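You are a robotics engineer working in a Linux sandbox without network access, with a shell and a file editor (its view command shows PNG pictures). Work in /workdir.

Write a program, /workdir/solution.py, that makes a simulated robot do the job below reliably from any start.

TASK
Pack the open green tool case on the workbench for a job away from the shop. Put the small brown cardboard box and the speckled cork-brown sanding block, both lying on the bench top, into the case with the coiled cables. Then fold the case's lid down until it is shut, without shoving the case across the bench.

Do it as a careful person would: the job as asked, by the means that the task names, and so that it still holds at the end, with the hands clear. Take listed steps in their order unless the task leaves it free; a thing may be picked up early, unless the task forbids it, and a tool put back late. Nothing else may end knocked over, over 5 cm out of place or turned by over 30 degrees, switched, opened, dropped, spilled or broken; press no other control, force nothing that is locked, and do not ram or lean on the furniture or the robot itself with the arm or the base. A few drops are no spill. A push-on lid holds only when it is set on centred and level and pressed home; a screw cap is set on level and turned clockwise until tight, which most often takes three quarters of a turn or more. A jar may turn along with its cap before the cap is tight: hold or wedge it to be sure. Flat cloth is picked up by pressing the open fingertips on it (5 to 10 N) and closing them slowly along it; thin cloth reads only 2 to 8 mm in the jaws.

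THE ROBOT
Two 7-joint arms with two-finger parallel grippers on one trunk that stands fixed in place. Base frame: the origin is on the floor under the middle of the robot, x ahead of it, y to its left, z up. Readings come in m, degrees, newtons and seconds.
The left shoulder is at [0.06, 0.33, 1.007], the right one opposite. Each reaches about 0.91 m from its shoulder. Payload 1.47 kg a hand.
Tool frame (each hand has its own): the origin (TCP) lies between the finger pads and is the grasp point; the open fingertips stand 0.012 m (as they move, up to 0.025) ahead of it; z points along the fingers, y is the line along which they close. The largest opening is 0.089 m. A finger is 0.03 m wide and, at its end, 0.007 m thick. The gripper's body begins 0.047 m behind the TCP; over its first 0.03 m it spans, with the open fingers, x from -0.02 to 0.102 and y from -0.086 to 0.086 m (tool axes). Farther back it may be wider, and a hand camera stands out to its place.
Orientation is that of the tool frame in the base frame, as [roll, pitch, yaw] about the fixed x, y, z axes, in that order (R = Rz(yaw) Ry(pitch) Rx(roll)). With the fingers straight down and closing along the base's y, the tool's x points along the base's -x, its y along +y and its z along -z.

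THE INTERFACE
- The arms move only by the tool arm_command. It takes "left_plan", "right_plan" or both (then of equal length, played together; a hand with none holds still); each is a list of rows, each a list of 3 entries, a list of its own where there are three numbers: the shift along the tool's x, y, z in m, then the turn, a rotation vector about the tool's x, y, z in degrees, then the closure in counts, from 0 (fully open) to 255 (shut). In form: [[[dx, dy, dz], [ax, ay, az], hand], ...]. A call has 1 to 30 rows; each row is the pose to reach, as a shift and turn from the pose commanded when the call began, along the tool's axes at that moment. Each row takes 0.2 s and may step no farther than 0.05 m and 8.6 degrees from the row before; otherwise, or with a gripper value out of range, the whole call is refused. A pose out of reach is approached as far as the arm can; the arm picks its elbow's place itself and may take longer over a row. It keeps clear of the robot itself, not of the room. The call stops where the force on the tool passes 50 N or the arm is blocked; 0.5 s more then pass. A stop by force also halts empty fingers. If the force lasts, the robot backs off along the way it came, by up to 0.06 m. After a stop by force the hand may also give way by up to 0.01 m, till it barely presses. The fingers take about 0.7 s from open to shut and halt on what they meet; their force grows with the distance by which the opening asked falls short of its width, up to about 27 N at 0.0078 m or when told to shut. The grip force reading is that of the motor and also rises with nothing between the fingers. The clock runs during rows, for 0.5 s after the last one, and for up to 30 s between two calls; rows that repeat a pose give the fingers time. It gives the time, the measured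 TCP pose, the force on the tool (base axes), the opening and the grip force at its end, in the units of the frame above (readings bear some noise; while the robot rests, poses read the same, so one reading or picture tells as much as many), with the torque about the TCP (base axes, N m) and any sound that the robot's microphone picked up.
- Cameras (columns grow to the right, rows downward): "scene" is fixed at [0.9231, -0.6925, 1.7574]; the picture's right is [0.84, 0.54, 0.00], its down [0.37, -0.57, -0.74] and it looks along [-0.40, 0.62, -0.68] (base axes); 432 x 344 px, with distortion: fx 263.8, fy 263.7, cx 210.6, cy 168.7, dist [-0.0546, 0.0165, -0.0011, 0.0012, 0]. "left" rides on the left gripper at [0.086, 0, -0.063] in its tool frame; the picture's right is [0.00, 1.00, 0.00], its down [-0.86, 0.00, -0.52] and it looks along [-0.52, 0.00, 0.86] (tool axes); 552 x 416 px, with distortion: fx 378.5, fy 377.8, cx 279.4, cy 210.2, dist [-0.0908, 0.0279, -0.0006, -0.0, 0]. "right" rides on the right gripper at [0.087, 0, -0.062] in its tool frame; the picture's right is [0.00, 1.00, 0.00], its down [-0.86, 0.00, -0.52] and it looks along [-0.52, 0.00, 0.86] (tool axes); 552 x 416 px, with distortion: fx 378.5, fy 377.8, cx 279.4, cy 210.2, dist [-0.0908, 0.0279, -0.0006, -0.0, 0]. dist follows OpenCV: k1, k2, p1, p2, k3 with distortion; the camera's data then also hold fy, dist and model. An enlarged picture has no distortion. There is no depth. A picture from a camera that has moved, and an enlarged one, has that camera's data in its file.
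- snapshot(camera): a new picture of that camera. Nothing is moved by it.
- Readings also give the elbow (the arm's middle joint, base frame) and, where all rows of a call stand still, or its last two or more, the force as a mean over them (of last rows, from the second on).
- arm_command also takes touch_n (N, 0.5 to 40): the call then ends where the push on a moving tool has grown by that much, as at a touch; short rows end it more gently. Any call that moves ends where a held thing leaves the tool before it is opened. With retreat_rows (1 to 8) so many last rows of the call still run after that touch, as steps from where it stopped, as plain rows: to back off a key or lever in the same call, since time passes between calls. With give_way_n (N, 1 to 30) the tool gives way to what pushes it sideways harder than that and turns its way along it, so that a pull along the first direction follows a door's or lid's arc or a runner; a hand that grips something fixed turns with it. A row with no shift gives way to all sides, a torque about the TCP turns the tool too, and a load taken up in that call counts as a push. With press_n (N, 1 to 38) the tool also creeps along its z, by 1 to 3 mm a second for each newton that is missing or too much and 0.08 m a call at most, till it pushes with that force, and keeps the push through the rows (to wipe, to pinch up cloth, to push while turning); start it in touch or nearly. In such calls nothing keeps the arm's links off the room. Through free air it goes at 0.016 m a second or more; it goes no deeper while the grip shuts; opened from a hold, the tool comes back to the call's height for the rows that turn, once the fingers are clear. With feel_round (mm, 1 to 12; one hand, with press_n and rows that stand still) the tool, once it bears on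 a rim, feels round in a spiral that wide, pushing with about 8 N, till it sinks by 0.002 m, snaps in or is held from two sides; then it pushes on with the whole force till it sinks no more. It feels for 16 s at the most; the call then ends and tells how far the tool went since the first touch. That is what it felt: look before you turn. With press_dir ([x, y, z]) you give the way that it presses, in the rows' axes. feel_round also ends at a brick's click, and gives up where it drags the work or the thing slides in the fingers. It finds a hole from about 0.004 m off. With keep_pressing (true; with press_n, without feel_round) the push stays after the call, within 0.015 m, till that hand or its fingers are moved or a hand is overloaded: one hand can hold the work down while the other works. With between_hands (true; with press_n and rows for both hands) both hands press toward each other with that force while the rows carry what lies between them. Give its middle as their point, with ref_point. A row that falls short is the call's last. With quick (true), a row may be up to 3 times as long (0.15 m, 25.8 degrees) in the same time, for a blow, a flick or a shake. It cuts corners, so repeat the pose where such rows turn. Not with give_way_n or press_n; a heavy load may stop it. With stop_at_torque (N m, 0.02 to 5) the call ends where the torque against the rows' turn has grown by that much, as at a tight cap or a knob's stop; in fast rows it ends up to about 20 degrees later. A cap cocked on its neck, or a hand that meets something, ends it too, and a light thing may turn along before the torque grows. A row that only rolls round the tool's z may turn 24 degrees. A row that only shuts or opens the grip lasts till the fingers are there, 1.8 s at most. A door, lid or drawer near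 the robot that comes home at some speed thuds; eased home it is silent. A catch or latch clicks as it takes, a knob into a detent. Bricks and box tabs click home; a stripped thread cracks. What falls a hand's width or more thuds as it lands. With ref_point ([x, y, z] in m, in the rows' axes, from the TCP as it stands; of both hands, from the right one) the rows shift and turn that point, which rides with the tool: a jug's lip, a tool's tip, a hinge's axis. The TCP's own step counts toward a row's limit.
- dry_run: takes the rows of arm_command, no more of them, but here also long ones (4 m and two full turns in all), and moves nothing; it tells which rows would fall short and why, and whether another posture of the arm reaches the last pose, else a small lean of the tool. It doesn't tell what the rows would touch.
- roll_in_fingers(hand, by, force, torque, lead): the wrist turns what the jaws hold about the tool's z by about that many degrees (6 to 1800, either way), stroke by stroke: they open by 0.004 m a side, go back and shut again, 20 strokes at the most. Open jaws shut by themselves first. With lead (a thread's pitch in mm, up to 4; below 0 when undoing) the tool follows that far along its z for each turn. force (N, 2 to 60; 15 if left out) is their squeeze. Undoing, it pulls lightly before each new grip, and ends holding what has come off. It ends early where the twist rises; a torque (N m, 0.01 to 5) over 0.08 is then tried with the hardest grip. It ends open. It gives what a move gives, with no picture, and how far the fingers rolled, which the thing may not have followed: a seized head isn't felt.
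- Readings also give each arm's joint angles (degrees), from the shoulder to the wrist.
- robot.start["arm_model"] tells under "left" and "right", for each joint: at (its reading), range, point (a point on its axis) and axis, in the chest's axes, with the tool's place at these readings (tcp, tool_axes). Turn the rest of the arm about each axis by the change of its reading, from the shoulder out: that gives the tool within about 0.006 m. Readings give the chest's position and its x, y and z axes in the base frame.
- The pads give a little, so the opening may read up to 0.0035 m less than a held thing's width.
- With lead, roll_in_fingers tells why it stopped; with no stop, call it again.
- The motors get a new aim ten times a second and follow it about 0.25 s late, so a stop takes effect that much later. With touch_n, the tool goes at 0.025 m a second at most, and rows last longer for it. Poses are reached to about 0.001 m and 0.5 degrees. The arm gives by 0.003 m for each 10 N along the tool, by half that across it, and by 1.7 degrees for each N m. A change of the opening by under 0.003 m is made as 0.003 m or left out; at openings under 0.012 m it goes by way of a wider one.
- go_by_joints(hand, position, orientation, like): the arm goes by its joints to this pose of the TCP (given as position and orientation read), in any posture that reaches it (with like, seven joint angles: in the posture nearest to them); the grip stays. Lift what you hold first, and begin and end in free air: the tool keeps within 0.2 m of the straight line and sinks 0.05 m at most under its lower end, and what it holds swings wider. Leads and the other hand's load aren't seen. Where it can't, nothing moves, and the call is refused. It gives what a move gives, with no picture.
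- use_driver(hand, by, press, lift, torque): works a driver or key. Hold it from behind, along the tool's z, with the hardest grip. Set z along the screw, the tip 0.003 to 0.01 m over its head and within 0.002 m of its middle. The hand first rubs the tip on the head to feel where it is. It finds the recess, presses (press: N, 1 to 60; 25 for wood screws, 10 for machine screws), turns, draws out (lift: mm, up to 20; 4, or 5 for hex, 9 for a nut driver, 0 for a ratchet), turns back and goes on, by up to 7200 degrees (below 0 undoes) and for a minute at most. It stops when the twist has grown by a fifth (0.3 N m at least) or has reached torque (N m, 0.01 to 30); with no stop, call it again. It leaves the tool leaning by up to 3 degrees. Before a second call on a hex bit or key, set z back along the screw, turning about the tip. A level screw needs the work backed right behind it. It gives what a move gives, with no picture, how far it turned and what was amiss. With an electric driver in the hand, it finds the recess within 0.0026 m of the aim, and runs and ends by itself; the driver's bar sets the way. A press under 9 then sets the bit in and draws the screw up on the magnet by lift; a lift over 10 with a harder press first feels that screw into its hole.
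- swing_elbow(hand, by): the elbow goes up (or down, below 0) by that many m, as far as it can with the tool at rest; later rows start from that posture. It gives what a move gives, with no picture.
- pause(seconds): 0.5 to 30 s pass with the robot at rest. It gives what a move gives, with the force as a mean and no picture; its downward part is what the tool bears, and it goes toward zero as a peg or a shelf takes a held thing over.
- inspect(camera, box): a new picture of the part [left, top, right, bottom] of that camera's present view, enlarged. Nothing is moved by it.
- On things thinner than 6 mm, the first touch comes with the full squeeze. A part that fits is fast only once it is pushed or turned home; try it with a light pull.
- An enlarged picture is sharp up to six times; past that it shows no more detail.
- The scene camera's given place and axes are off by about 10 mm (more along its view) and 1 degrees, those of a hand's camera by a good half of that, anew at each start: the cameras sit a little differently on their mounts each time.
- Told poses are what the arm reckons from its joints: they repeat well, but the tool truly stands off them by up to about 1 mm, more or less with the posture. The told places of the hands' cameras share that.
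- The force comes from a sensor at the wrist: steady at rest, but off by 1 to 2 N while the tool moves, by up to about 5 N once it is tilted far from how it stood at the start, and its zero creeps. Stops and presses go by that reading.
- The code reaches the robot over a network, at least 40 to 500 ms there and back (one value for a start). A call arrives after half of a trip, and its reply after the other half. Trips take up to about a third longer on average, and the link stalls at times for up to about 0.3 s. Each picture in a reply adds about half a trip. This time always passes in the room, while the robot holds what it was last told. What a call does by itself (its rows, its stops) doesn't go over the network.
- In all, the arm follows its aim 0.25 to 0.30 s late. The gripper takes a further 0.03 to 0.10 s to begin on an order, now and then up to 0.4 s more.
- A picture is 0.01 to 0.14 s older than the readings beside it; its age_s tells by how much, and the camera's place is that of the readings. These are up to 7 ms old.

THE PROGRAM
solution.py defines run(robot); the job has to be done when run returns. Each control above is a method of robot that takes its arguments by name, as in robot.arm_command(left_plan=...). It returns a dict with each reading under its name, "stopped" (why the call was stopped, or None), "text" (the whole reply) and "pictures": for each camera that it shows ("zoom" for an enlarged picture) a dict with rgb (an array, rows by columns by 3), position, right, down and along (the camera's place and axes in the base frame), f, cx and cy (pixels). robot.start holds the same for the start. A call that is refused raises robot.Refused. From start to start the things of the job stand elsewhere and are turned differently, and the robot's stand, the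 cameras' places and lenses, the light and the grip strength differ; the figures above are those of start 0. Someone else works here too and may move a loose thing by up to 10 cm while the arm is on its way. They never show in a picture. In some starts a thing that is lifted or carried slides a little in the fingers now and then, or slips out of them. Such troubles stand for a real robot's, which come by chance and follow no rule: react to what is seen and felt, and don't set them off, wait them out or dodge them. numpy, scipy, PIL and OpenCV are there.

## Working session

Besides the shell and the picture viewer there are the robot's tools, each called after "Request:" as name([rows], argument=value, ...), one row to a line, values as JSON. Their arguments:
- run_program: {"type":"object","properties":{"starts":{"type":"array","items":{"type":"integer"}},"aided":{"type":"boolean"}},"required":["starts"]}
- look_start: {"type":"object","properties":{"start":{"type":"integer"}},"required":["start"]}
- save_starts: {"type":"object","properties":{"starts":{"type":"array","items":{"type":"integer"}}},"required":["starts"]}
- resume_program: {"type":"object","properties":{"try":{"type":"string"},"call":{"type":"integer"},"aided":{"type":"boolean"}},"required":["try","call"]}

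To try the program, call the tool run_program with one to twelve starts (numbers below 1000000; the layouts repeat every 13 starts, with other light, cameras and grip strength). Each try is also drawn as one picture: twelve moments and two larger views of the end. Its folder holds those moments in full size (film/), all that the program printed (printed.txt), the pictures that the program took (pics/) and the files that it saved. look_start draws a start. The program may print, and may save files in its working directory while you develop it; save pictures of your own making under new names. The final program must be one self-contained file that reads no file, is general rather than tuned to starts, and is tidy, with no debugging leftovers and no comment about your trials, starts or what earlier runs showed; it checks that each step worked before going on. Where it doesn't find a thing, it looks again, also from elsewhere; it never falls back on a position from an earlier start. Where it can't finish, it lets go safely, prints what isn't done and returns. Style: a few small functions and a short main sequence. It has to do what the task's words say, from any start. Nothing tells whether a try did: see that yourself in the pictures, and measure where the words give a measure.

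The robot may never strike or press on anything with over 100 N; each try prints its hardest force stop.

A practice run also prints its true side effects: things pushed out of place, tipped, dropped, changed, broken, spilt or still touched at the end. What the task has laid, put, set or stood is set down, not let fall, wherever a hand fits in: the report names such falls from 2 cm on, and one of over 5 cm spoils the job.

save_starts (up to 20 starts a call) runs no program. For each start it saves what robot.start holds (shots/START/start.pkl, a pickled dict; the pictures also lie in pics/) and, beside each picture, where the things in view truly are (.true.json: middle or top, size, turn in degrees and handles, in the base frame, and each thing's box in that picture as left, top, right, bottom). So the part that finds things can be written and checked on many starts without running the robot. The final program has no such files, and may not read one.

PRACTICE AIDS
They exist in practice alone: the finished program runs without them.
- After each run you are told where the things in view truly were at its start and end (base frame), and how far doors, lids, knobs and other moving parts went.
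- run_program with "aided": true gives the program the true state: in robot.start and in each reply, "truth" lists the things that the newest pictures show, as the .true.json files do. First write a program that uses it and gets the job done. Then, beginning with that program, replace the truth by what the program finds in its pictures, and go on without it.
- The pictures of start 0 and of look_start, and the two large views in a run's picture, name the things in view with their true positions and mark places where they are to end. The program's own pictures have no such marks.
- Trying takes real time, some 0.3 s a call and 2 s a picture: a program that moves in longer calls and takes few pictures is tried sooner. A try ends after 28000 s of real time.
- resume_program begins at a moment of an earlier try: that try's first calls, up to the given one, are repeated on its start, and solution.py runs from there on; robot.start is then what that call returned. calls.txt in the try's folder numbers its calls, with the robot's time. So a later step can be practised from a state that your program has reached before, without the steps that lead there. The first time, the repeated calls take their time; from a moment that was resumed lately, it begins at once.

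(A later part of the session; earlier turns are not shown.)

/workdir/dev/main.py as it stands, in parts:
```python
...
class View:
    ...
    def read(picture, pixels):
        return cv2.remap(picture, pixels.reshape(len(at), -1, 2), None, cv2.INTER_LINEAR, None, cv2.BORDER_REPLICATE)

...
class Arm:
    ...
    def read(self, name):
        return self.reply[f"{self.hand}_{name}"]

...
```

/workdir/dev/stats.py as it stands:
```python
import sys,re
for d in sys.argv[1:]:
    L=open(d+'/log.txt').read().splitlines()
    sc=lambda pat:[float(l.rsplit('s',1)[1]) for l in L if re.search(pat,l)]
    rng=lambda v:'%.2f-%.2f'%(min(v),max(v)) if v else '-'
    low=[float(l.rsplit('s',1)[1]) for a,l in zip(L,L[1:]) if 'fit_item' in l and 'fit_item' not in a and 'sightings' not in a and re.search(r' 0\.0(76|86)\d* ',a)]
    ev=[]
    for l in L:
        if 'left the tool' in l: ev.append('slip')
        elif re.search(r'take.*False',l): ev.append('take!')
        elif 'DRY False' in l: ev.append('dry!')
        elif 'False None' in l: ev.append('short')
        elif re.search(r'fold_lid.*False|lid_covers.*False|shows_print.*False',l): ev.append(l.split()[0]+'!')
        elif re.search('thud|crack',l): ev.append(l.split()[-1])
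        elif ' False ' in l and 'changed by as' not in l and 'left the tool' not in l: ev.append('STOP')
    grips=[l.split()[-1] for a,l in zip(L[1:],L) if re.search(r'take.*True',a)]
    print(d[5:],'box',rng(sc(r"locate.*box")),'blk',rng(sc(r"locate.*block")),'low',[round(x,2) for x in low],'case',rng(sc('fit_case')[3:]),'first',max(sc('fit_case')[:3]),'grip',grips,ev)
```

Request:
run_program(starts=[38,39,40,41,42,43,44,45,46,47,48,49])

```text
start 38: the program ran to its end; ended at 187 s after 95 calls; force stops 0; side effects: none; picture: runs/022_start38/film.png
truly, at the start (base frame, m): cardboard box middle [0.681, -0.231, 0.882], turned -173.0 degrees; small tool case top [0.64, 0.085, 0.868], turned 0.0 degrees; sanding block middle [0.577, -0.388, 0.875], turned -59.0 degrees; small tool case lid middle [0.64, 0.316, 1.071], turned to 105.0 degrees (shut 0.0, open 105.0)
truly, at the end (base frame, m): cardboard box middle [0.586, 0.142, 0.905], turned -135.0 degrees; small tool case top [0.64, 0.083, 0.868], turned 0.0 degrees; sanding block middle [0.64, 0.021, 0.898], turned 180.0 degrees; small tool case lid middle [0.64, 0.073, 0.942], turned to -0.0 degrees (shut 0.0, open 105.0)
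truly, parts that move: small tool case lid turns from 0 (shut) to 105 (open) degrees: 105 at the start, 0 to 105 on the way, -0 at the end; small tool case left latch slides from 0 (shut) to 23 (open) mm: 23 at the start, 22.9 to 23 on the way, 22.9 at the end; small tool case right latch slides from 0 (shut) to 23 (open) mm: 23 at the start, 23 to 23 on the way, 23 at the end; battery tester test key slides from 0 (shut) to 3 (open) mm: -0 at the start, -0 to -0 on the way, -0 at the end; battery charger drain key slides from 0 (shut) to 3 (open) mm: -0 at the start, -0 to -0 on the way, -0 at the end; bench drawer marked drivers slides from 0 (shut) to 464 (open) mm: 0 at the start, 0 to 0 on the way, 0 at the end; hot air gun trigger slides from 0 (shut) to 9 (open) mm: -0 at the start, -0 to -0 on the way, -0 at the end
Both things are in the case and its lid is shut.

start 39: the program ran to its end; ended at 206 s after 94 calls; force stops 0; side effects: none; picture: runs/022_start39/film.png
truly, at the start (base frame, m): cardboard box middle [0.691, -0.45, 0.882], turned -171.0 degrees; small tool case top [0.64, 0.085, 0.868], turned 0.0 degrees; sanding block middle [0.581, -0.283, 0.875], turned -175.0 degrees; small tool case lid middle [0.64, 0.316, 1.071], turned to 105.0 degrees (shut 0.0, open 105.0)
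truly, at the end (base frame, m): cardboard box middle [0.584, 0.145, 0.905], turned -134.0 degrees; small tool case top [0.639, 0.085, 0.868], turned 0.0 degrees; sanding block middle [0.638, 0.025, 0.898], turned -179.0 degrees; small tool case lid middle [0.639, 0.075, 0.942], turned to -0.0 degrees (shut 0.0, open 105.0)
truly, parts that move: small tool case lid turns from 0 (shut) to 105 (open) degrees: 105 at the start, -0 to 105 on the way, -0 at the end; small tool case left latch slides from 0 (shut) to 23 (open) mm: 23 at the start, 23 to 23 on the way, 23 at the end; small tool case right latch slides from 0 (shut) to 23 (open) mm: 23 at the start, 23 to 23 on the way, 23 at the end; battery tester test key slides from 0 (shut) to 3 (open) mm: -0 at the start, -0 to -0 on the way, -0 at the end; battery charger drain key slides from 0 (shut) to 3 (open) mm: -0 at the start, -0 to -0 on the way, -0 at the end; cordless driver trigger slides from 0 (shut) to 8 (open) mm: -0 at the start, -0 to -0 on the way, -0 at the end; bench drawer marked drivers slides from 0 (shut) to 464 (open) mm: 0 at the start, 0 to 0 on the way, 0 at the end; hot air gun trigger slides from 0 (shut) to 9 (open) mm: -0 at the start, -0 to -0 on the way, -0 at the end
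Both things are in the case and its lid is shut.

start 40: the program ran to its end; ended at 221 s after 104 calls; force stops 0; side effects: none; picture: runs/022_start40/film.png
truly, at the start (base frame, m): cardboard box middle [0.509, -0.327, 0.882], turned 97.0 degrees; small tool case top [0.59, 0.035, 0.868], turned 0.0 degrees; sanding block middle [0.622, -0.442, 0.875], turned -121.0 degrees; small tool case lid middle [0.59, 0.266, 1.071], turned to 105.0 degrees (shut 0.0, open 105.0)
truly, at the end (base frame, m): cardboard box middle [0.535, 0.094, 0.905], turned 45.0 degrees; small tool case top [0.59, 0.035, 0.868], turned 0.0 degrees; sanding block middle [0.589, -0.026, 0.898], turned 179.0 degrees; small tool case lid middle [0.59, 0.025, 0.942], turned to -0.0 degrees (shut 0.0, open 105.0); small tool case left latch middle [0.497, -0.145, 0.905], slid to 0.023 (shut 0.0, open 0.023); rechargeable battery middle [0.739, -0.313, 0.884], turned -90.0 degrees; rechargeable battery middle [0.738, -0.283, 0.884], turned -90.0 degrees
truly, parts that move: small tool case lid turns from 0 (shut) to 105 (open) degrees: 105 at the start, -0 to 105 on the way, -0 at the end; small tool case left latch slides from 0 (shut) to 23 (open) mm: 23 at the start, 23 to 23 on the way, 23 at the end; small tool case right latch slides from 0 (shut) to 23 (open) mm: 23 at the start, 23 to 23 on the way, 23 at the end; battery tester test key slides from 0 (shut) to 3 (open) mm: -0 at the start, -0 to -0 on the way, -0 at the end; battery charger drain key slides from 0 (shut) to 3 (open) mm: -0 at the start, -0 to -0 on the way, -0 at the end; bench drawer marked drivers slides from 0 (shut) to 464 (open) mm: 0 at the start, 0 to 0 on the way, 0 at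 the end; hot air gun trigger slides from 0 (shut) to 9 (open) mm: -0 at the start, -0 to -0 on the way, -0 at the end
Both things are in the case and its lid is shut.

start 41: the program ran to its end; ended at 185 s after 94 calls; force stops 0; side effects: none; picture: runs/022_start41/film.png
truly, at the start (base frame, m): cardboard box middle [0.592, -0.301, 0.882], turned 80.0 degrees; small tool case top [0.69, 0.085, 0.868], turned 0.0 degrees; sanding block middle [0.721, -0.21, 0.875], turned 27.0 degrees; small tool case lid middle [0.69, 0.316, 1.071], turned to 105.0 degrees (shut 0.0, open 105.0)
truly, at the end (base frame, m): cardboard box middle [0.638, 0.142, 0.905], turned 45.0 degrees; small tool case top [0.692, 0.083, 0.868], turned 0.0 degrees; sanding block middle [0.693, 0.022, 0.898], turned -1.0 degrees; small tool case lid middle [0.692, 0.073, 0.942], turned to -0.0 degrees (shut 0.0, open 105.0)
truly, parts that move: small tool case lid turns from 0 (shut) to 105 (open) degrees: 105 at the start, 0 to 105 on the way, -0 at the end; small tool case left latch slides from 0 (shut) to 23 (open) mm: 23 at the start, 23 to 23 on the way, 23 at the end; small tool case right latch slides from 0 (shut) to 23 (open) mm: 23 at the start, 23 to 23 on the way, 23 at the end; battery tester test key slides from 0 (shut) to 3 (open) mm: -0 at the start, -0 to -0 on the way, -0 at the end; battery charger drain key slides from 0 (shut) to 3 (open) mm: -0 at the start, -0 to -0 on the way, -0 at the end; bench drawer marked drivers slides from 0 (shut) to 464 (open) mm: 0 at the start, 0 to 0 on the way, 0 at the end; hot air gun trigger slides from 0 (shut) to 9 (open) mm: -0 at the start, -0 to -0 on the way, -0 at the end
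Both things are in the case and its lid is shut.

start 42: the program ran to its end; ended at 233 s after 106 calls; force stops 0; side effects: none; picture: runs/022_start42/film.png
truly, at the start (base frame, m): cardboard box middle [0.601, -0.196, 0.882], turned -170.0 degrees; small tool case top [0.64, 0.085, 0.868], turned 0.0 degrees; sanding block middle [0.659, -0.341, 0.875], turned 92.0 degrees; small tool case lid middle [0.64, 0.316, 1.071], turned to 105.0 degrees (shut 0.0, open 105.0)
truly, at the end (base frame, m): cardboard box middle [0.582, 0.142, 0.905], turned 135.0 degrees; small tool case top [0.638, 0.084, 0.868], turned 0.0 degrees; sanding block middle [0.634, 0.022, 0.898], turned -1.0 degrees; small tool case lid middle [0.638, 0.074, 0.942], turned to -0.0 degrees (shut 0.0, open 105.0)
truly, parts that move: small tool case lid turns from 0 (shut) to 105 (open) degrees: 105 at the start, -0 to 105 on the way, -0 at the end; small tool case left latch slides from 0 (shut) to 23 (open) mm: 23 at the start, 23 to 23 on the way, 23 at the end; small tool case right latch slides from 0 (shut) to 23 (open) mm: 23 at the start, 23 to 23 on the way, 23 at the end; battery tester test key slides from 0 (shut) to 3 (open) mm: -0 at the start, -0 to -0 on the way, -0 at the end; battery charger drain key slides from 0 (shut) to 3 (open) mm: -0 at the start, -0 to -0 on the way, -0 at the end; bench drawer marked drivers slides from 0 (shut) to 464 (open) mm: 0 at the start, 0 to 0 on the way, 0 at the end; hot air gun trigger slides from 0 (shut) to 9 (open) mm: -0 at the start, -0 to -0 on the way, -0 at the end
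Both things are in the case and its lid is shut.

start 43: the program ran to its end; ended at 217 s after 111 calls; force stops 0; side effects: none; picture: runs/022_start43/film.png
truly, at the start (base frame, m): cardboard box middle [0.574, -0.186, 0.882], turned 29.0 degrees; small tool case top [0.64, 0.085, 0.868], turned 0.0 degrees; sanding block middle [0.63, -0.474, 0.875], turned 33.0 degrees; small tool case lid middle [0.64, 0.316, 1.071], turned to 105.0 degrees (shut 0.0, open 105.0)
truly, at the end (base frame, m): cardboard box middle [0.584, 0.143, 0.905], turned 45.0 degrees; small tool case top [0.639, 0.084, 0.868], turned 0.0 degrees; sanding block middle [0.639, 0.023, 0.898], turned 0.0 degrees; small tool case lid middle [0.639, 0.074, 0.942], turned to -0.0 degrees (shut 0.0, open 105.0)
truly, parts that move: small tool case lid turns from 0 (shut) to 105 (open) degrees: 105 at the start, -0 to 105 on the way, -0 at the end; small tool case left latch slides from 0 (shut) to 23 (open) mm: 23 at the start, 23 to 23 on the way, 23 at the end; small tool case right latch slides from 0 (shut) to 23 (open) mm: 23 at the start, 23 to 23 on the way, 23 at the end; battery tester test key slides from 0 (shut) to 3 (open) mm: -0 at the start, -0 to -0 on the way, -0 at the end; battery charger drain key slides from 0 (shut) to 3 (open) mm: -0 at the start, -0 to -0 on the way, -0 at the end; cordless driver trigger slides from 0 (shut) to 8 (open) mm: -0 at the start, -0 to -0 on the way, -0 at the end; bench drawer marked drivers slides from 0 (shut) to 464 (open) mm: 0 at the start, 0 to 0 on the way, 0 at the end; hot air gun trigger slides from 0 (shut) to 9 (open) mm: -0 at the start, -0 to -0 on the way, -0 at the end
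Both things are in the case and its lid is shut.

start 44: the program ran to its end; ended at 209 s after 93 calls; force stops 0; side effects: none; picture: runs/022_start44/film.png
truly, at the start (base frame, m): cardboard box middle [0.614, -0.393, 0.882], turned 127.0 degrees; small tool case top [0.59, 0.085, 0.868], turned 0.0 degrees; sanding block middle [0.66, -0.208, 0.875], turned 59.0 degrees; small tool case lid middle [0.59, 0.316, 1.071], turned to 105.0 degrees (shut 0.0, open 105.0)
truly, at the end (base frame, m): cardboard box middle [0.534, 0.141, 0.905], turned 134.0 degrees; small tool case top [0.588, 0.082, 0.868], turned 0.0 degrees; sanding block middle [0.585, 0.019, 0.898], turned -2.0 degrees; small tool case lid middle [0.588, 0.072, 0.942], turned to -0.0 degrees (shut 0.0, open 105.0)
truly, parts that move: small tool case lid turns from 0 (shut) to 105 (open) degrees: 105 at the start, -0 to 105 on the way, -0 at the end; small tool case left latch slides from 0 (shut) to 23 (open) mm: 23 at the start, 23 to 23 on the way, 23 at the end; small tool case right latch slides from 0 (shut) to 23 (open) mm: 23 at the start, 23 to 23 on the way, 23 at the end; battery tester test key slides from 0 (shut) to 3 (open) mm: -0 at the start, -0 to -0 on the way, -0 at the end; battery charger drain key slides from 0 (shut) to 3 (open) mm: -0 at the start, -0 to -0 on the way, -0 at the end; bench drawer marked drivers slides from 0 (shut) to 464 (open) mm: 0 at the start, 0 to 0 on the way, 0 at the end; hot air gun trigger slides from 0 (shut) to 9 (open) mm: -0 at the start, -0 to -0 on the way, -0 at the end
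Both things are in the case and its lid is shut.

start 45: the program ran to its end; ended at 225 s after 94 calls; force stops 0; side effects: none; picture: runs/022_start45/film.png
truly, at the start (base frame, m): cardboard box middle [0.585, -0.33, 0.882], turned 122.0 degrees; small tool case top [0.64, 0.085, 0.868], turned 0.0 degrees; sanding block middle [0.684, -0.372, 0.875], turned -84.0 degrees; small tool case lid middle [0.64, 0.316, 1.071], turned to 105.0 degrees (shut 0.0, open 105.0)
truly, at the end (base frame, m): cardboard box middle [0.583, 0.142, 0.905], turned 135.0 degrees; small tool case top [0.638, 0.083, 0.868], turned 0.0 degrees; sanding block middle [0.637, 0.023, 0.898], turned -180.0 degrees; small tool case lid middle [0.638, 0.073, 0.942], turned to -0.0 degrees (shut 0.0, open 105.0)
truly, parts that move: small tool case lid turns from 0 (shut) to 105 (open) degrees: 105 at the start, -0 to 105 on the way, -0 at the end; small tool case left latch slides from 0 (shut) to 23 (open) mm: 23 at the start, 23 to 23 on the way, 23 at the end; small tool case right latch slides from 0 (shut) to 23 (open) mm: 23 at the start, 23 to 23 on the way, 23 at the end; battery tester test key slides from 0 (shut) to 3 (open) mm: -0 at the start, -0 to -0 on the way, -0 at the end; battery charger drain key slides from 0 (shut) to 3 (open) mm: -0 at the start, -0 to -0 on the way, -0 at the end; bench drawer marked drivers slides from 0 (shut) to 464 (open) mm: 0 at the start, 0 to 0 on the way, 0 at the end; hot air gun trigger slides from 0 (shut) to 9 (open) mm: -0 at the start, -0 to -0 on the way, -0 at the end
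Both things are in the case and its lid is shut.

start 46: the program ran to its end; ended at 192 s after 95 calls; force stops 0; side effects: none; picture: runs/022_start46/film.png
truly, at the start (base frame, m): cardboard box middle [0.685, -0.436, 0.882], turned -29.0 degrees; small tool case top [0.64, 0.035, 0.868], turned 0.0 degrees; sanding block middle [0.533, -0.43, 0.875], turned 103.0 degrees; small tool case lid middle [0.64, 0.266, 1.071], turned to 105.0 degrees (shut 0.0, open 105.0)
truly, at the end (base frame, m): cardboard box middle [0.585, 0.096, 0.905], turned 45.0 degrees; small tool case top [0.639, 0.036, 0.868], turned 0.0 degrees; sanding block middle [0.639, -0.025, 0.898], turned 0.0 degrees; small tool case lid middle [0.639, 0.026, 0.942], turned to -0.0 degrees (shut 0.0, open 105.0); small tool case left latch middle [0.547, -0.144, 0.905], slid to 0.023 (shut 0.0, open 0.023)
truly, parts that move: small tool case lid turns from 0 (shut) to 105 (open) degrees: 105 at the start, -0 to 105 on the way, -0 at the end; small tool case left latch slides from 0 (shut) to 23 (open) mm: 23 at the start, 23 to 23 on the way, 23 at the end; small tool case right latch slides from 0 (shut) to 23 (open) mm: 23 at the start, 23 to 23 on the way, 23 at the end; battery tester test key slides from 0 (shut) to 3 (open) mm: -0 at the start, -0 to -0 on the way, -0 at the end; battery charger drain key slides from 0 (shut) to 3 (open) mm: -0 at the start, -0 to -0 on the way, -0 at the end; bench drawer marked drivers slides from 0 (shut) to 464 (open) mm: 0 at the start, 0 to 0 on the way, 0 at the end; hot air gun trigger slides from 0 (shut) to 9 (open) mm: -0 at the start, -0 to -0 on the way, -0 at the end
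Both things are in the case and its lid is shut.

start 47: the program ran to its end; ended at 190 s after 93 calls; force stops 0; side effects: none; picture: runs/022_start47/film.png
truly, at the start (base frame, m): cardboard box middle [0.683, -0.293, 0.882], turned 90.0 degrees; small tool case top [0.64, 0.035, 0.868], turned 0.0 degrees; sanding block middle [0.747, -0.433, 0.875], turned -149.0 degrees; small tool case lid middle [0.64, 0.266, 1.071], turned to 105.0 degrees (shut 0.0, open 105.0)
truly, at the end (base frame, m): cardboard box middle [0.582, 0.092, 0.905], turned 45.0 degrees; small tool case top [0.638, 0.033, 0.868], turned 0.0 degrees; sanding block middle [0.637, -0.028, 0.898], turned -180.0 degrees; small tool case lid middle [0.638, 0.023, 0.942], turned to -0.0 degrees (shut 0.0, open 105.0); small tool case left latch middle [0.546, -0.147, 0.905], slid to 0.023 (shut 0.0, open 0.023)
truly, parts that move: small tool case lid turns from 0 (shut) to 105 (open) degrees: 105 at the start, -0 to 105 on the way, -0 at the end; small tool case left latch slides from 0 (shut) to 23 (open) mm: 23 at the start, 23 to 23 on the way, 23 at the end; small tool case right latch slides from 0 (shut) to 23 (open) mm: 23 at the start, 23 to 23 on the way, 23 at the end; battery tester test key slides from 0 (shut) to 3 (open) mm: -0 at the start, -0 to -0 on the way, -0 at the end; battery charger drain key slides from 0 (shut) to 3 (open) mm: -0 at the start, -0 to -0 on the way, -0 at the end; cordless driver trigger slides from 0 (shut) to 8 (open) mm: -0 at the start, -0 to -0 on the way, -0 at the end; hot air gun trigger slides from 0 (shut) to 9 (open) mm: -0 at the start, -0 to -0 on the way, -0 at the end; bench drawer marked drivers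 slides from 0 (shut) to 464 (open) mm: 0 at the start, 0 to 0 on the way, 0 at the end
Both things are in the case and its lid is shut.

start 48: the program ran to its end; ended at 202 s after 95 calls; force stops 0; side effects: none; picture: runs/022_start48/film.png
truly, at the start (base frame, m): cardboard box middle [0.672, -0.335, 0.882], turned 137.0 degrees; small tool case top [0.59, 0.135, 0.868], turned 0.0 degrees; sanding block middle [0.487, -0.169, 0.875], turned -89.0 degrees; small tool case lid middle [0.59, 0.366, 1.071], turned to 105.0 degrees (shut 0.0, open 105.0)
truly, at the end (base frame, m): cardboard box middle [0.533, 0.195, 0.905], turned -135.0 degrees; small tool case top [0.588, 0.135, 0.868], turned 0.0 degrees; sanding block middle [0.588, 0.075, 0.898], turned 179.0 degrees; small tool case lid middle [0.588, 0.125, 0.942], turned to -0.0 degrees (shut 0.0, open 105.0); orange-banded battery pack middle [0.732, -0.55, 0.885], turned -90.0 degrees
truly, parts that move: small tool case lid turns from 0 (shut) to 105 (open) degrees: 105 at the start, -0 to 105 on the way, -0 at the end; small tool case left latch slides from 0 (shut) to 23 (open) mm: 23 at the start, 23 to 23 on the way, 23 at the end; small tool case right latch slides from 0 (shut) to 23 (open) mm: 23 at the start, 23 to 23 on the way, 23 at the end; battery tester test key slides from 0 (shut) to 3 (open) mm: -0 at the start, -0 to -0 on the way, -0 at the end; battery charger drain key slides from 0 (shut) to 3 (open) mm: -0 at the start, -0 to -0 on the way, -0 at the end; cordless driver trigger slides from 0 (shut) to 8 (open) mm: -0 at the start, -0 to -0 on the way, -0 at the end; bench drawer marked drivers slides from 0 (shut) to 464 (open) mm: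 0 at the start, 0 to 0 on the way, 0 at the end; hot air gun trigger slides from 0 (shut) to 9 (open) mm: -0 at the start, -0 to -0 on the way, -0 at the end
Both things are in the case and its lid is shut.

start 49: the program ran to its end; ended at 208 s after 105 calls; force stops 0; side effects: none; picture: runs/022_start49/film.png
truly, at the start (base frame, m): cardboard box middle [0.607, -0.406, 0.882], turned -178.0 degrees; small tool case top [0.59, 0.085, 0.868], turned 0.0 degrees; sanding block middle [0.551, -0.213, 0.875], turned -60.0 degrees; small tool case lid middle [0.59, 0.316, 1.071], turned to 105.0 degrees (shut 0.0, open 105.0)
truly, at the end (base frame, m): cardboard box middle [0.533, 0.148, 0.905], turned -136.0 degrees; small tool case top [0.588, 0.086, 0.868], turned 0.0 degrees; sanding block middle [0.586, 0.027, 0.898], turned 179.0 degrees; small tool case lid middle [0.588, 0.076, 0.942], turned to -0.0 degrees (shut 0.0, open 105.0)
truly, parts that move: small tool case lid turns from 0 (shut) to 105 (open) degrees: 105 at the start, -0 to 105 on the way, -0 at the end; small tool case left latch slides from 0 (shut) to 23 (open) mm: 23 at the start, 23 to 23 on the way, 23 at the end; small tool case right latch slides from 0 (shut) to 23 (open) mm: 23 at the start, 23 to 23 on the way, 23 at the end; battery tester test key slides from 0 (shut) to 3 (open) mm: -0 at the start, -0 to -0 on the way, -0 at the end; battery charger drain key slides from 0 (shut) to 3 (open) mm: -0 at the start, -0 to -0 on the way, -0 at the end; bench drawer marked drivers slides from 0 (shut) to 464 (open) mm: 0 at the start, 0 to 0 on the way, 0 at the end; hot air gun trigger slides from 0 (shut) to 9 (open) mm: -0 at the start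, -0 to -0 on the way, -0 at the end
Both things are in the case and its lid is shut.
```

```bash
cd /workdir && ls runs/022_start40 && sed -n 1,12p runs/022_start40/calls.txt | cut -c1-260 && echo ... && for d in runs/022_start*; do echo "$d $(wc -l < $d/calls.txt) slip:$(grep -ciE 'left the tool|slip' $d/calls.txt) thud:$(grep -ciE 'thud|crack|knock' $d/calls.txt) stop:$(grep -ciE 'stop' $d/calls.txt)"; done
python - <<'EOF'
import glob
from PIL import Image
runs=sorted(glob.glob('/workdir/runs/022_start*'))
W,H=276,208
sheet=Image.new('RGB',(W*6,H*4))
for i,r in enumerate(runs):
    p=sorted(glob.glob(r+'/pics/*_right.png'),key=lambda f:int(f.split('/')[-1].split('_')[0]))
    for k,f in enumerate(p[-2:]):
        sheet.paste(Image.open(f).convert('RGB').resize((W,H)),((i%3*2+k)*W,i//3*H))
sheet.save('/workdir/dev/final_sheet.png')
EOF
```

```text
calls.txt
film
film.png
pics
printed.txt
solution.py
1 5.3 s arm_command
2 8.8 s arm_command
3 9.0 s snapshot
4 12.2 s arm_command
5 12.4 s snapshot
6 15.8 s arm_command
7 16.0 s snapshot
8 19.1 s arm_command
9 19.3 s snapshot
10 21.5 s arm_command
11 21.7 s snapshot
12 24.7 s arm_command
...
runs/022_start38 95 slip:0 thud:0 stop:0
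runs/022_start39 94 slip:0 thud:0 stop:0
runs/022_start40 104 slip:0 thud:0 stop:0
runs/022_start41 94 slip:0 thud:0 stop:0
runs/022_start42 106 slip:0 thud:0 stop:0
runs/022_start43 111 slip:0 thud:0 stop:0
runs/022_start44 93 slip:0 thud:0 stop:0
runs/022_start45 94 slip:0 thud:0 stop:0
runs/022_start46 95 slip:0 thud:0 stop:0
runs/022_start47 93 slip:0 thud:0 stop:0
runs/022_start48 95 slip:0 thud:0 stop:0
runs/022_start49 105 slip:0 thud:0 stop:0
```

View /workdir/dev/final_sheet.png

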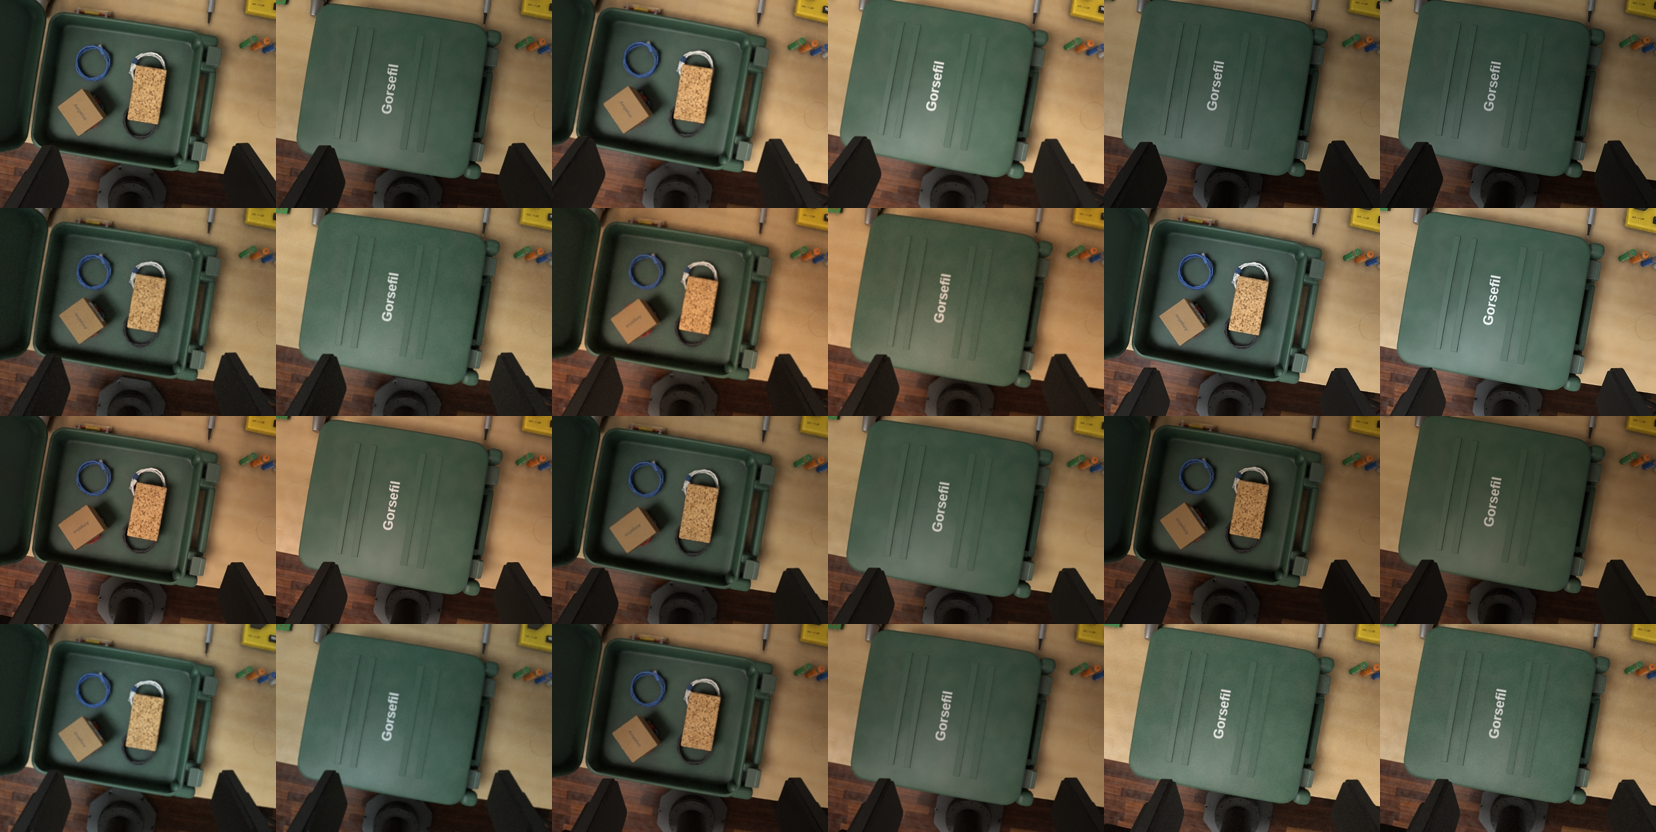

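```bash
cd /workdir && for s in 38 40 49; do echo == $s; tail -26 runs/022_start$s/calls.txt | tr '\n' ';' | sed 's/arm_command/a/g; s/snapshot/SNAP/g'; echo; done; cp solution.py dev/final_v1.py; cat dev/main.py dev/debug_tail.py > solution.py
```

```text
== 38
70 130.4 s a;71 130.6 s SNAP;72 132.8 s a;73 132.9 s SNAP;74 135.0 s a;75 135.1 s SNAP;76 138.0 s a;77 138.1 s SNAP;78 140.1 s a;79 140.2 s SNAP;80 143.5 s a;81 143.6 s SNAP;82 147.8 s a;83 149.7 s go_by_joints;84 154.5 s a;85 157.9 s a;86 159.4 s a;87 166.0 s a;88 167.6 s a;89 171.3 s a;90 172.5 s a;91 174.6 s a;92 179.8 s a;93 183.4 s a;94 183.5 s SNAP;95 187.2 s a;
== 40
79 149.8 s a;80 150.0 s SNAP;81 153.7 s a;82 156.0 s go_by_joints;83 161.0 s a;84 164.5 s a;85 166.0 s a;86 172.9 s a;87 174.7 s a;88 177.1 s a;89 178.4 s a;90 180.6 s a;91 185.9 s a;92 189.3 s a;93 189.4 s SNAP;94 192.9 s a;95 198.6 s a;96 202.2 s a;97 203.7 s a;98 204.8 s a;99 206.2 s a;100 208.3 s a;101 213.8 s a;102 217.2 s a;103 217.5 s SNAP;104 220.9 s a;
== 49
80 140.4 s a;81 140.5 s SNAP;82 144.4 s a;83 146.9 s go_by_joints;84 151.7 s a;85 155.1 s a;86 156.5 s a;87 163.2 s a;88 164.8 s a;89 166.2 s a;90 167.5 s a;91 169.5 s a;92 174.5 s a;93 177.9 s a;94 178.0 s SNAP;95 181.5 s a;96 186.7 s a;97 190.0 s a;98 191.5 s a;99 192.6 s a;100 193.8 s a;101 195.8 s a;102 200.9 s a;103 204.3 s a;104 204.3 s SNAP;105 207.8 s a;
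```

Request:
run_program(starts=[40,49,42,43], aided=true)

```text
start 40: the program ran to its end; ended at 225 s after 110 calls; force stops 0; side effects: none; picture: runs/023_start40/film.png
truly, at the start (base frame, m): cardboard box middle [0.509, -0.327, 0.882], turned 97.0 degrees; small tool case top [0.59, 0.035, 0.868], turned 0.0 degrees; sanding block middle [0.622, -0.442, 0.875], turned -121.0 degrees; small tool case lid middle [0.59, 0.266, 1.071], turned to 105.0 degrees (shut 0.0, open 105.0)
truly, at the end (base frame, m): cardboard box middle [0.534, 0.096, 0.905], turned 45.0 degrees; small tool case top [0.59, 0.036, 0.868], turned 0.0 degrees; sanding block middle [0.589, -0.024, 0.898], turned 180.0 degrees; small tool case lid middle [0.59, 0.026, 0.942], turned to -0.0 degrees (shut 0.0, open 105.0); small tool case left latch middle [0.497, -0.144, 0.905], slid to 0.023 (shut 0.0, open 0.023); rechargeable battery middle [0.739, -0.313, 0.884], turned -90.0 degrees; rechargeable battery middle [0.738, -0.283, 0.884], turned -90.0 degrees
truly, parts that move: small tool case lid turns from 0 (shut) to 105 (open) degrees: 105 at the start, -0 to 105 on the way, -0 at the end; small tool case left latch slides from 0 (shut) to 23 (open) mm: 23 at the start, 23 to 23 on the way, 23 at the end; small tool case right latch slides from 0 (shut) to 23 (open) mm: 23 at the start, 23 to 23 on the way, 23 at the end; battery tester test key slides from 0 (shut) to 3 (open) mm: -0 at the start, -0 to -0 on the way, -0 at the end; battery charger drain key slides from 0 (shut) to 3 (open) mm: -0 at the start, -0 to -0 on the way, -0 at the end; bench drawer marked drivers slides from 0 (shut) to 464 (open) mm: 0 at the start, 0 to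 0 on the way, 0 at the end; hot air gun trigger slides from 0 (shut) to 9 (open) mm: -0 at the start, -0 to -0 on the way, -0 at the end
Both things are in the case and its lid is shut.

start 49: the program ran to its end; ended at 183 s after 95 calls; force stops 0; side effects: none; picture: runs/023_start49/film.png
truly, at the start (base frame, m): cardboard box middle [0.607, -0.406, 0.882], turned -178.0 degrees; small tool case top [0.59, 0.085, 0.868], turned 0.0 degrees; sanding block middle [0.551, -0.213, 0.875], turned -60.0 degrees; small tool case lid middle [0.59, 0.316, 1.071], turned to 105.0 degrees (shut 0.0, open 105.0)
truly, at the end (base frame, m): cardboard box middle [0.534, 0.147, 0.905], turned -136.0 degrees; small tool case top [0.589, 0.086, 0.868], turned 0.0 degrees; sanding block middle [0.587, 0.026, 0.898], turned 179.0 degrees; small tool case lid middle [0.589, 0.076, 0.942], turned to -0.0 degrees (shut 0.0, open 105.0)
truly, parts that move: small tool case lid turns from 0 (shut) to 105 (open) degrees: 105 at the start, -0 to 105 on the way, -0 at the end; small tool case left latch slides from 0 (shut) to 23 (open) mm: 23 at the start, 23 to 23 on the way, 23 at the end; small tool case right latch slides from 0 (shut) to 23 (open) mm: 23 at the start, 23 to 23 on the way, 23 at the end; battery tester test key slides from 0 (shut) to 3 (open) mm: -0 at the start, -0 to -0 on the way, -0 at the end; battery charger drain key slides from 0 (shut) to 3 (open) mm: -0 at the start, -0 to -0 on the way, -0 at the end; bench drawer marked drivers slides from 0 (shut) to 464 (open) mm: 0 at the start, 0 to 0 on the way, 0 at the end; hot air gun trigger slides from 0 (shut) to 9 (open) mm: -0 at the start, -0 to -0 on the way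, -0 at the end
Both things are in the case and its lid is shut.

start 42: the program ran to its end; ended at 205 s after 94 calls; force stops 0; side effects: none; picture: runs/023_start42/film.png
truly, at the start (base frame, m): cardboard box middle [0.601, -0.196, 0.882], turned -170.0 degrees; small tool case top [0.64, 0.085, 0.868], turned 0.0 degrees; sanding block middle [0.659, -0.341, 0.875], turned 92.0 degrees; small tool case lid middle [0.64, 0.316, 1.071], turned to 105.0 degrees (shut 0.0, open 105.0)
truly, at the end (base frame, m): cardboard box middle [0.58, 0.143, 0.905], turned 134.0 degrees; small tool case top [0.637, 0.085, 0.868], turned 0.0 degrees; sanding block middle [0.636, 0.023, 0.898], turned 0.0 degrees; small tool case lid middle [0.637, 0.075, 0.942], turned to -0.0 degrees (shut 0.0, open 105.0)
truly, parts that move: small tool case lid turns from 0 (shut) to 105 (open) degrees: 105 at the start, -0 to 105 on the way, -0 at the end; small tool case left latch slides from 0 (shut) to 23 (open) mm: 23 at the start, 23 to 23 on the way, 23 at the end; small tool case right latch slides from 0 (shut) to 23 (open) mm: 23 at the start, 23 to 23 on the way, 23 at the end; battery tester test key slides from 0 (shut) to 3 (open) mm: -0 at the start, -0 to -0 on the way, -0 at the end; battery charger drain key slides from 0 (shut) to 3 (open) mm: -0 at the start, -0 to -0 on the way, -0 at the end; bench drawer marked drivers slides from 0 (shut) to 464 (open) mm: 0 at the start, 0 to 0 on the way, 0 at the end; hot air gun trigger slides from 0 (shut) to 9 (open) mm: -0 at the start, -0 to -0 on the way, -0 at the end
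Both things are in the case and its lid is shut.

start 43: the program ran to its end; ended at 217 s after 111 calls; force stops 0; side effects: none; picture: runs/023_start43/film.png
truly, at the start (base frame, m): cardboard box middle [0.574, -0.186, 0.882], turned 29.0 degrees; small tool case top [0.64, 0.085, 0.868], turned 0.0 degrees; sanding block middle [0.63, -0.474, 0.875], turned 33.0 degrees; small tool case lid middle [0.64, 0.316, 1.071], turned to 105.0 degrees (shut 0.0, open 105.0)
truly, at the end (base frame, m): cardboard box middle [0.586, 0.143, 0.905], turned 45.0 degrees; small tool case top [0.639, 0.084, 0.868], turned 0.0 degrees; sanding block middle [0.64, 0.023, 0.898], turned -1.0 degrees; small tool case lid middle [0.639, 0.074, 0.942], turned to -0.0 degrees (shut 0.0, open 105.0)
truly, parts that move: small tool case lid turns from 0 (shut) to 105 (open) degrees: 105 at the start, -0 to 105 on the way, -0 at the end; small tool case left latch slides from 0 (shut) to 23 (open) mm: 23 at the start, 23 to 23 on the way, 23 at the end; small tool case right latch slides from 0 (shut) to 23 (open) mm: 23 at the start, 23 to 23 on the way, 23 at the end; battery tester test key slides from 0 (shut) to 3 (open) mm: -0 at the start, -0 to -0 on the way, -0 at the end; battery charger drain key slides from 0 (shut) to 3 (open) mm: -0 at the start, -0 to -0 on the way, -0 at the end; cordless driver trigger slides from 0 (shut) to 8 (open) mm: -0 at the start, -0 to -0 on the way, -0 at the end; bench drawer marked drivers slides from 0 (shut) to 464 (open) mm: 0 at the start, 0 to 0 on the way, 0 at the end; hot air gun trigger slides from 0 (shut) to 9 (open) mm: -0 at the start, -0 to -0 on the way, -0 at the end
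Both things are in the case and its lid is shut.
```

```bash
cd /workdir && python dev/stats.py runs/023_start*; for d in runs/023_start40 runs/023_start49; do echo == $d; grep -E " left |fold_lid|lid_covers" $d/log.txt | tail -10 | cut -c1-260; done
echo; echo "final easing move in all logged runs:"; for d in runs/02[013]_start*; do grep -E " left " $d/log.txt | tail -4 | head -1 | sed -E 's/\[-?[0-9]+(, -?[0-9]+){6}\] elb \[[^]]*\]//' | cut -c1-200 | sed "s|^|${d:5} |"; done
```

```text
023_start40 box 0.68-0.80 blk 0.82-0.95 low [0.66] case 0.61-0.75 first 0.4 grip ['12.6', '28.3', '27.9'] ['slip']
023_start42 box 0.66-0.83 blk 0.78-0.94 low [0.78] case 0.49-0.60 first 0.4 grip ['14.3', '28.0'] []
023_start43 box 0.68-0.81 blk 0.75-0.96 low [0.72] case 0.64-0.78 first 0.37 grip ['11.5', '22.8', '22.4'] ['slip']
023_start49 box 0.70-0.83 blk 0.80-0.95 low [0.73] case 0.60-0.72 first 0.4 grip ['12.1', '23.4'] []
== runs/023_start40
192.2 left [0.464, 0.386, 1.202] dz -0.0001 err 0.0009 ang 0.3 True None [-19, 16, -24, 112, 92, 142, -118] elb [0.18, 0.39, 1.27] [-0.9, 2.0, -2.8] 0.0601 0.0 
195.7 left [0.463, 0.327, 1.23] dz -0.0001 err 0.0004 ang 0.2 True None [-14, 7, -21, 119, 95, 134, -116] elb [0.14, 0.37, 1.29] [-1.0, 2.0, -3.6] 0.0601 0.1 
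197.3 left [0.464, 0.327, 1.23] dz -0.0002 err 0.0005 ang 0.7 True None [-14, 7, -21, 118, 94, 135, -116] elb [0.14, 0.37, 1.29] [-0.7, 1.5, -2.9] 0.03 27.2 
205.8 left [0.461, -0.137, 0.994] dz -0.0006 err 0.0013 ang 0.2 True None [24, 20, 24, 92, 3, 57, -44] elb [0.18, 0.25, 1.26] [-0.5, 0.9, -3.4] 0.03 27.4 
209.1 left [0.461, -0.144, 0.954] dz 0.0075 err 0.0077 ang 1.3 False stopped in row 13 (left hand): the force on the tool changed by as muc [28, 25, 23, 88, -2, 60, -39] elb [0.2, 0.23, 1.25] [1.5, 3.0, -2.0] 0.03 27.1 
210.5 left [0.462, -0.142, 0.962] dz 0.0004 err 0.0013 ang 0.5 True None [28, 25, 23, 88, -2, 60, -40] elb [0.2, 0.23, 1.25] [0.1, 0.9, -0.8] 0.0456 0.0 
212.6 left [0.461, -0.134, 1.051] dz -0.0002 err 0.0007 ang 0.1 True None [28, 22, 23, 77, -1, 73, -40] elb [0.19, 0.24, 1.26] [-0.1, 1.2, -0.8] 0.0456 0.1 
218.1 left [0.39, 0.61, 1.25] dz 0.0004 err 0.0033 ang 0.2 True None [-13, 3, -28, 65, 1, 112, -91] elb [0.11, 0.37, 1.3] [0.6, 0.5, -0.2] 0.0889 0.1 
    fold_lid [] True
    lid_covers [] True
== runs/023_start49
151.8 left [0.464, 0.436, 1.202] dz -0.0009 err 0.0010 ang 0.2 True None [-27, 23, -21, 103, 93, 147, -115] elb [0.19, 0.42, 1.26] [0.5, 1.9, 0.4] 0.0599 0.1 
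155.2 left [0.464, 0.377, 1.23] dz 0.0004 err 0.0007 ang 0.4 True None [-22, 13, -19, 111, 94, 140, -114] elb [0.16, 0.39, 1.28] [0.6, 1.7, 0.3] 0.0599 0.1 
156.6 left [0.464, 0.376, 1.23] dz 0.0000 err 0.0004 ang 0.1 True None [-22, 13, -19, 111, 94, 140, -114] elb [0.16, 0.39, 1.28] [0.2, 3.4, 0.8] 0.0301 23.3 
164.9 left [0.46, -0.087, 0.994] dz 0.0006 err 0.0016 ang 0.3 True None [14, 13, 30, 101, 5, 55, -49] elb [0.16, 0.28, 1.28] [2.5, 0.1, -1.1] 0.0301 23.5 
168.1 left [0.46, -0.094, 0.954] dz 0.0073 err 0.0075 ang 1.4 False stopped in row 13 (left hand): the force on the tool changed by as muc [18, 18, 29, 99, -1, 57, -44] elb [0.18, 0.26, 1.27] [2.9, -0.3, -1.7] 0.0301 23.6 
169.3 left [0.46, -0.092, 0.962] dz 0.0017 err 0.0021 ang 0.1 True None [18, 18, 29, 99, -1, 57, -43] elb [0.18, 0.26, 1.27] [0.2, 0.4, -0.1] 0.0455 0.1 
171.3 left [0.459, -0.084, 1.052] dz 0.0000 err 0.0005 ang 0.0 True None [17, 14, 29, 88, 0, 70, -44] elb [0.17, 0.27, 1.28] [0.3, 0.9, 0.1] 0.0455 0.1 
176.3 left [0.39, 0.61, 1.25] dz -0.0014 err 0.0041 ang 0.7 True None [-19, 4, -22, 63, 1, 112, -91] elb [0.12, 0.37, 1.3] [0.5, 0.5, -0.3] 0.0884 0.0 
    fold_lid [] True
    lid_covers [] True

final easing move in all logged runs:
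020_start26 190.0 left [0.513, -0.094, 0.954] dz 0.0073 err 0.0074 ang 1.4 False stopped in row 14 (left hand): the force on the tool changed by as muc  [-0.6, -0.5, -1.1] 0.03 23.9 
020_start27 5.2 left [0.39, 0.61, 1.25] dz -0.0006 err 0.0008 ang 0.0 True None  [-0.1, 0.1, 0.2] 0.0887 0.0 
020_start28 174.8 left [0.562, -0.093, 0.954] dz 0.0076 err 0.0077 ang 1.3 False stopped in row 14 (left hand): the force on the tool changed by as muc  [2.0, 1.5, -0.8] 0.03 27.2 
020_start29 194.9 left [0.512, -0.095, 0.954] dz 0.0057 err 0.0058 ang 1.3 False stopped in row 15 (left hand): the force on the tool changed by as muc  [1.7, 0.1, -0.4] 0.0301 27.6 
020_start30 220.2 left [0.511, -0.095, 0.954] dz 0.0050 err 0.0052 ang 1.0 False stopped in row 14 (left hand): the force on the tool changed by as muc  [0.7, -0.1, -0.4] 0.0301 27.3 
020_start31 161.2 left [0.459, -0.095, 0.954] dz 0.0052 err 0.0053 ang 1.0 False stopped in row 15 (left hand): the force on the tool changed by as muc  [0.3, 1.1, 0.9] 0.0301 27.2 
020_start32 188.1 left [0.511, -0.094, 0.954] dz 0.0065 err 0.0066 ang 1.1 False stopped in row 14 (left hand): the force on the tool changed by as muc  [-0.4, -0.3, 0.2] 0.0301 20.9 
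020_start33 210.5 left [0.512, -0.145, 0.954] dz 0.0044 err 0.0044 ang 0.7 False stopped in row 15 (left hand): the force on the tool changed by as muc  [-0.1, 2.1, 0.0] 0.0299 23.5 
020_start34 161.8 left [0.512, -0.146, 0.954] dz 0.0047 err 0.0047 ang 0.9 False stopped in row 15 (left hand): the force on the tool changed by as muc  [0.5, -1.1, 0.7] 0.03 22.6 
020_start35 248.2 left [0.46, -0.043, 0.954] dz 0.0071 err 0.0072 ang 1.2 False stopped in row 14 (left hand): the force on the tool changed by as muc  [1.2, 1.6, 0.9] 0.03 21.4 
020_start36 176.7 left [0.46, -0.095, 0.954] dz 0.0048 err 0.0049 ang 0.9 False stopped in row 15 (left hand): the force on the tool changed by as muc  [0.7, -0.2, -0.2] 0.03 26.9 
020_start37 196.0 left [0.512, -0.045, 0.954] dz 0.0058 err 0.0059 ang 1.2 False stopped in row 15 (left hand): the force on the tool changed by as muc  [2.1, -0.5, 0.3] 0.0301 27.5 
021_start27 193.0 left [0.461, -0.146, 0.954] dz 0.0039 err 0.0041 ang 0.5 False stopped in row 15 (left hand): the force on the tool changed by as muc  [1.2, 1.0, 0.0] 0.0301 26.8 
021_start34 248.7 left [0.512, -0.145, 0.954] dz 0.0048 err 0.0050 ang 0.9 False stopped in row 15 (left hand): the force on the tool changed by as muc  [2.3, -0.8, -0.9] 0.03 22.1 
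023_start40 209.1 left [0.461, -0.144, 0.954] dz 0.0075 err 0.0077 ang 1.3 False stopped in row 13 (left hand): the force on the tool changed by as muc  [1.5, 3.0, -2.0] 0.03 27.1 
023_start42 188.0 left [0.509, -0.095, 0.954] dz 0.0048 err 0.0049 ang 0.6 False stopped in row 15 (left hand): the force on the tool changed by as muc  [2.1, -0.8, -0.7] 0.03 27.1 
023_start43 201.3 left [0.512, -0.095, 0.954] dz 0.0046 err 0.0047 ang 0.7 False stopped in row 15 (left hand): the force on the tool changed by as muc  [-0.6, 0.9, 0.5] 0.03 22.6 
023_start49 168.1 left [0.46, -0.094, 0.954] dz 0.0073 err 0.0075 ang 1.4 False stopped in row 13 (left hand): the force on the tool changed by as muc  [2.9, -0.3, -1.7] 0.0301 23.6 
```

```bash
cd /workdir && cat > solution.py <<'EOF'
def run(robot):
    s = robot.start
    print(s["t"], s.get("stopped"), s["left_position"], s["left_contact_force"], s["left_width"], s["left_grip_force"])
    print(s["text"][:500])
EOF
echo "set-down moves (dz above the aim, expected 0.02):"; python - <<'EOF'
import glob,re,numpy as np
v=[]
for f in sorted(glob.glob('/workdir/runs/0[12][0-9]_*/log.txt')):
    if int(f.split('/')[-2][:3])<19: continue
    L=open(f).read().splitlines()
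    for a,l in zip(L,L[1:]):
        if re.search(r'carry.*True',l): v.append(float(re.search(r'dz (-?[\d.]+)',a)[1]))
print(len(v),np.sort(v).round(3).tolist())
EOF
```

```text
set-down moves (dz above the aim, expected 0.02):
49 [0.018, 0.019, 0.02, 0.02, 0.02, 0.02, 0.02, 0.02, 0.02, 0.02, 0.02, 0.02, 0.02, 0.02, 0.02, 0.02, 0.021, 0.021, 0.021, 0.021, 0.021, 0.021, 0.021, 0.021, 0.022, 0.022, 0.022, 0.022, 0.023, 0.023, 0.023, 0.025, 0.025, 0.025, 0.026, 0.026, 0.026, 0.027, 0.027, 0.028, 0.028, 0.029, 0.029, 0.029, 0.03, 0.031, 0.032, 0.037, 0.042]
```

Request:
resume_program(try="022_start49", call=89, aided=true)

```text
start 49: the program ran to its end; ended at 166 s after 0 calls; force stops 0; side effects: sander case lid is still touched; picture: runs/024_start49/film.png
truly, at the start (base frame, m): cardboard box middle [0.607, -0.406, 0.882], turned -178.0 degrees; small tool case top [0.59, 0.085, 0.868], turned 0.0 degrees; sanding block middle [0.551, -0.213, 0.875], turned -60.0 degrees; small tool case lid middle [0.59, 0.316, 1.071], turned to 105.0 degrees (shut 0.0, open 105.0)
truly, at the end (base frame, m): cardboard box middle [0.533, 0.148, 0.905], turned -136.0 degrees; small tool case top [0.588, 0.086, 0.868], turned 0.0 degrees; sanding block middle [0.586, 0.027, 0.898], turned 179.0 degrees; small tool case lid middle [0.588, 0.079, 0.955], turned to 4.3 degrees (shut 0.0, open 105.0); small tool case left latch middle [0.495, -0.093, 0.905], slid to 0.023 (shut 0.0, open 0.023); tied cable middle [0.532, 0.03, 0.875], turned 13.0 degrees; small tool case middle [0.588, 0.069, 0.887], turned 0.0 degrees; small tool case right latch middle [0.678, -0.094, 0.905], slid to 0.023 (shut 0.0, open 0.023); tied cable middle [0.643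, 0.029, 0.875], turned 156.0 degrees; tied cable middle [0.534, 0.151, 0.875], turned 25.0 degrees; rechargeable battery middle [0.739, -0.177, 0.884], turned -90.0 degrees; tied cable middle [0.642, 0.151, 0.875], turned 32.0 degrees; rechargeable battery middle [0.74, -0.205, 0.884], turned -90.0 degrees; rechargeable battery middle [0.738, -0.233, 0.884], turned -90.0 degrees; rechargeable battery middle [0.739, -0.263, 0.884], turned -90.0 degrees; oscilloscope probe middle [0.828, -0.091, 0.866], turned -90.0 degrees
truly, parts that move: small tool case lid turns from 0 (shut) to 105 (open) degrees: 105 at the start, 4.3 to 105 on the way, 4.3 at the end; small tool case left latch slides from 0 (shut) to 23 (open) mm: 23 at the start, 23 to 23 on the way, 23 at the end; small tool case right latch slides from 0 (shut) to 23 (open) mm: 23 at the start, 23 to 23 on the way, 23 at the end; battery tester test key slides from 0 (shut) to 3 (open) mm: -0 at the start, -0 to -0 on the way, -0 at the end; battery charger drain key slides from 0 (shut) to 3 (open) mm: -0 at the start, -0 to -0 on the way, -0 at the end; cordless driver trigger slides from 0 (shut) to 8 (open) mm: -0 at the start, -0 to -0 on the way, -0 at the end; wood screw slides from 0 (shut) to 15 (open) mm: 0 at the start, 0 to 0 on the way, 0 at the end; bench drawer marked drivers slides from 0 (shut) to 464 (open) mm: 0 at the start, 0 to 0 on the way, 0 at the end
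166.2 stopped in row 4 (left hand): the force on the tool changed by as much as was asked; the commanded pose now lies on the row's line, as far along as the tool got [0.4591, -0.0873, 0.986] [0.4, 0.7, -2.5] 0.0301 24.2
t: 166.2
left_position: [0.4591, -0.0873, 0.986]
left_orientation: [179.8, -14.9, -90.4]
left_contact_force: [0.4, 0.7, -2.5]
left_moment: [-0.04, -0.23, 0.31]
left_width: 0.0301
left_grip_force: 24.2
left_joint angles: [15.0, 14.3, 30.5, 101.6, 4.3, 55.9, -48.5]
left_elbow: [0.1649, 0.274, 1.28]
right_position: [0.4811, -0.42, 1.2204]
right_orientation: [179.8, -24.9, 0.5]
right_contact_force: [-0.1, 0.5, 0.0]
right_moment: [-0.08, -0.02, -0.01]
right_width: 0.0887
right_grip_force: 0.2
right_j
```

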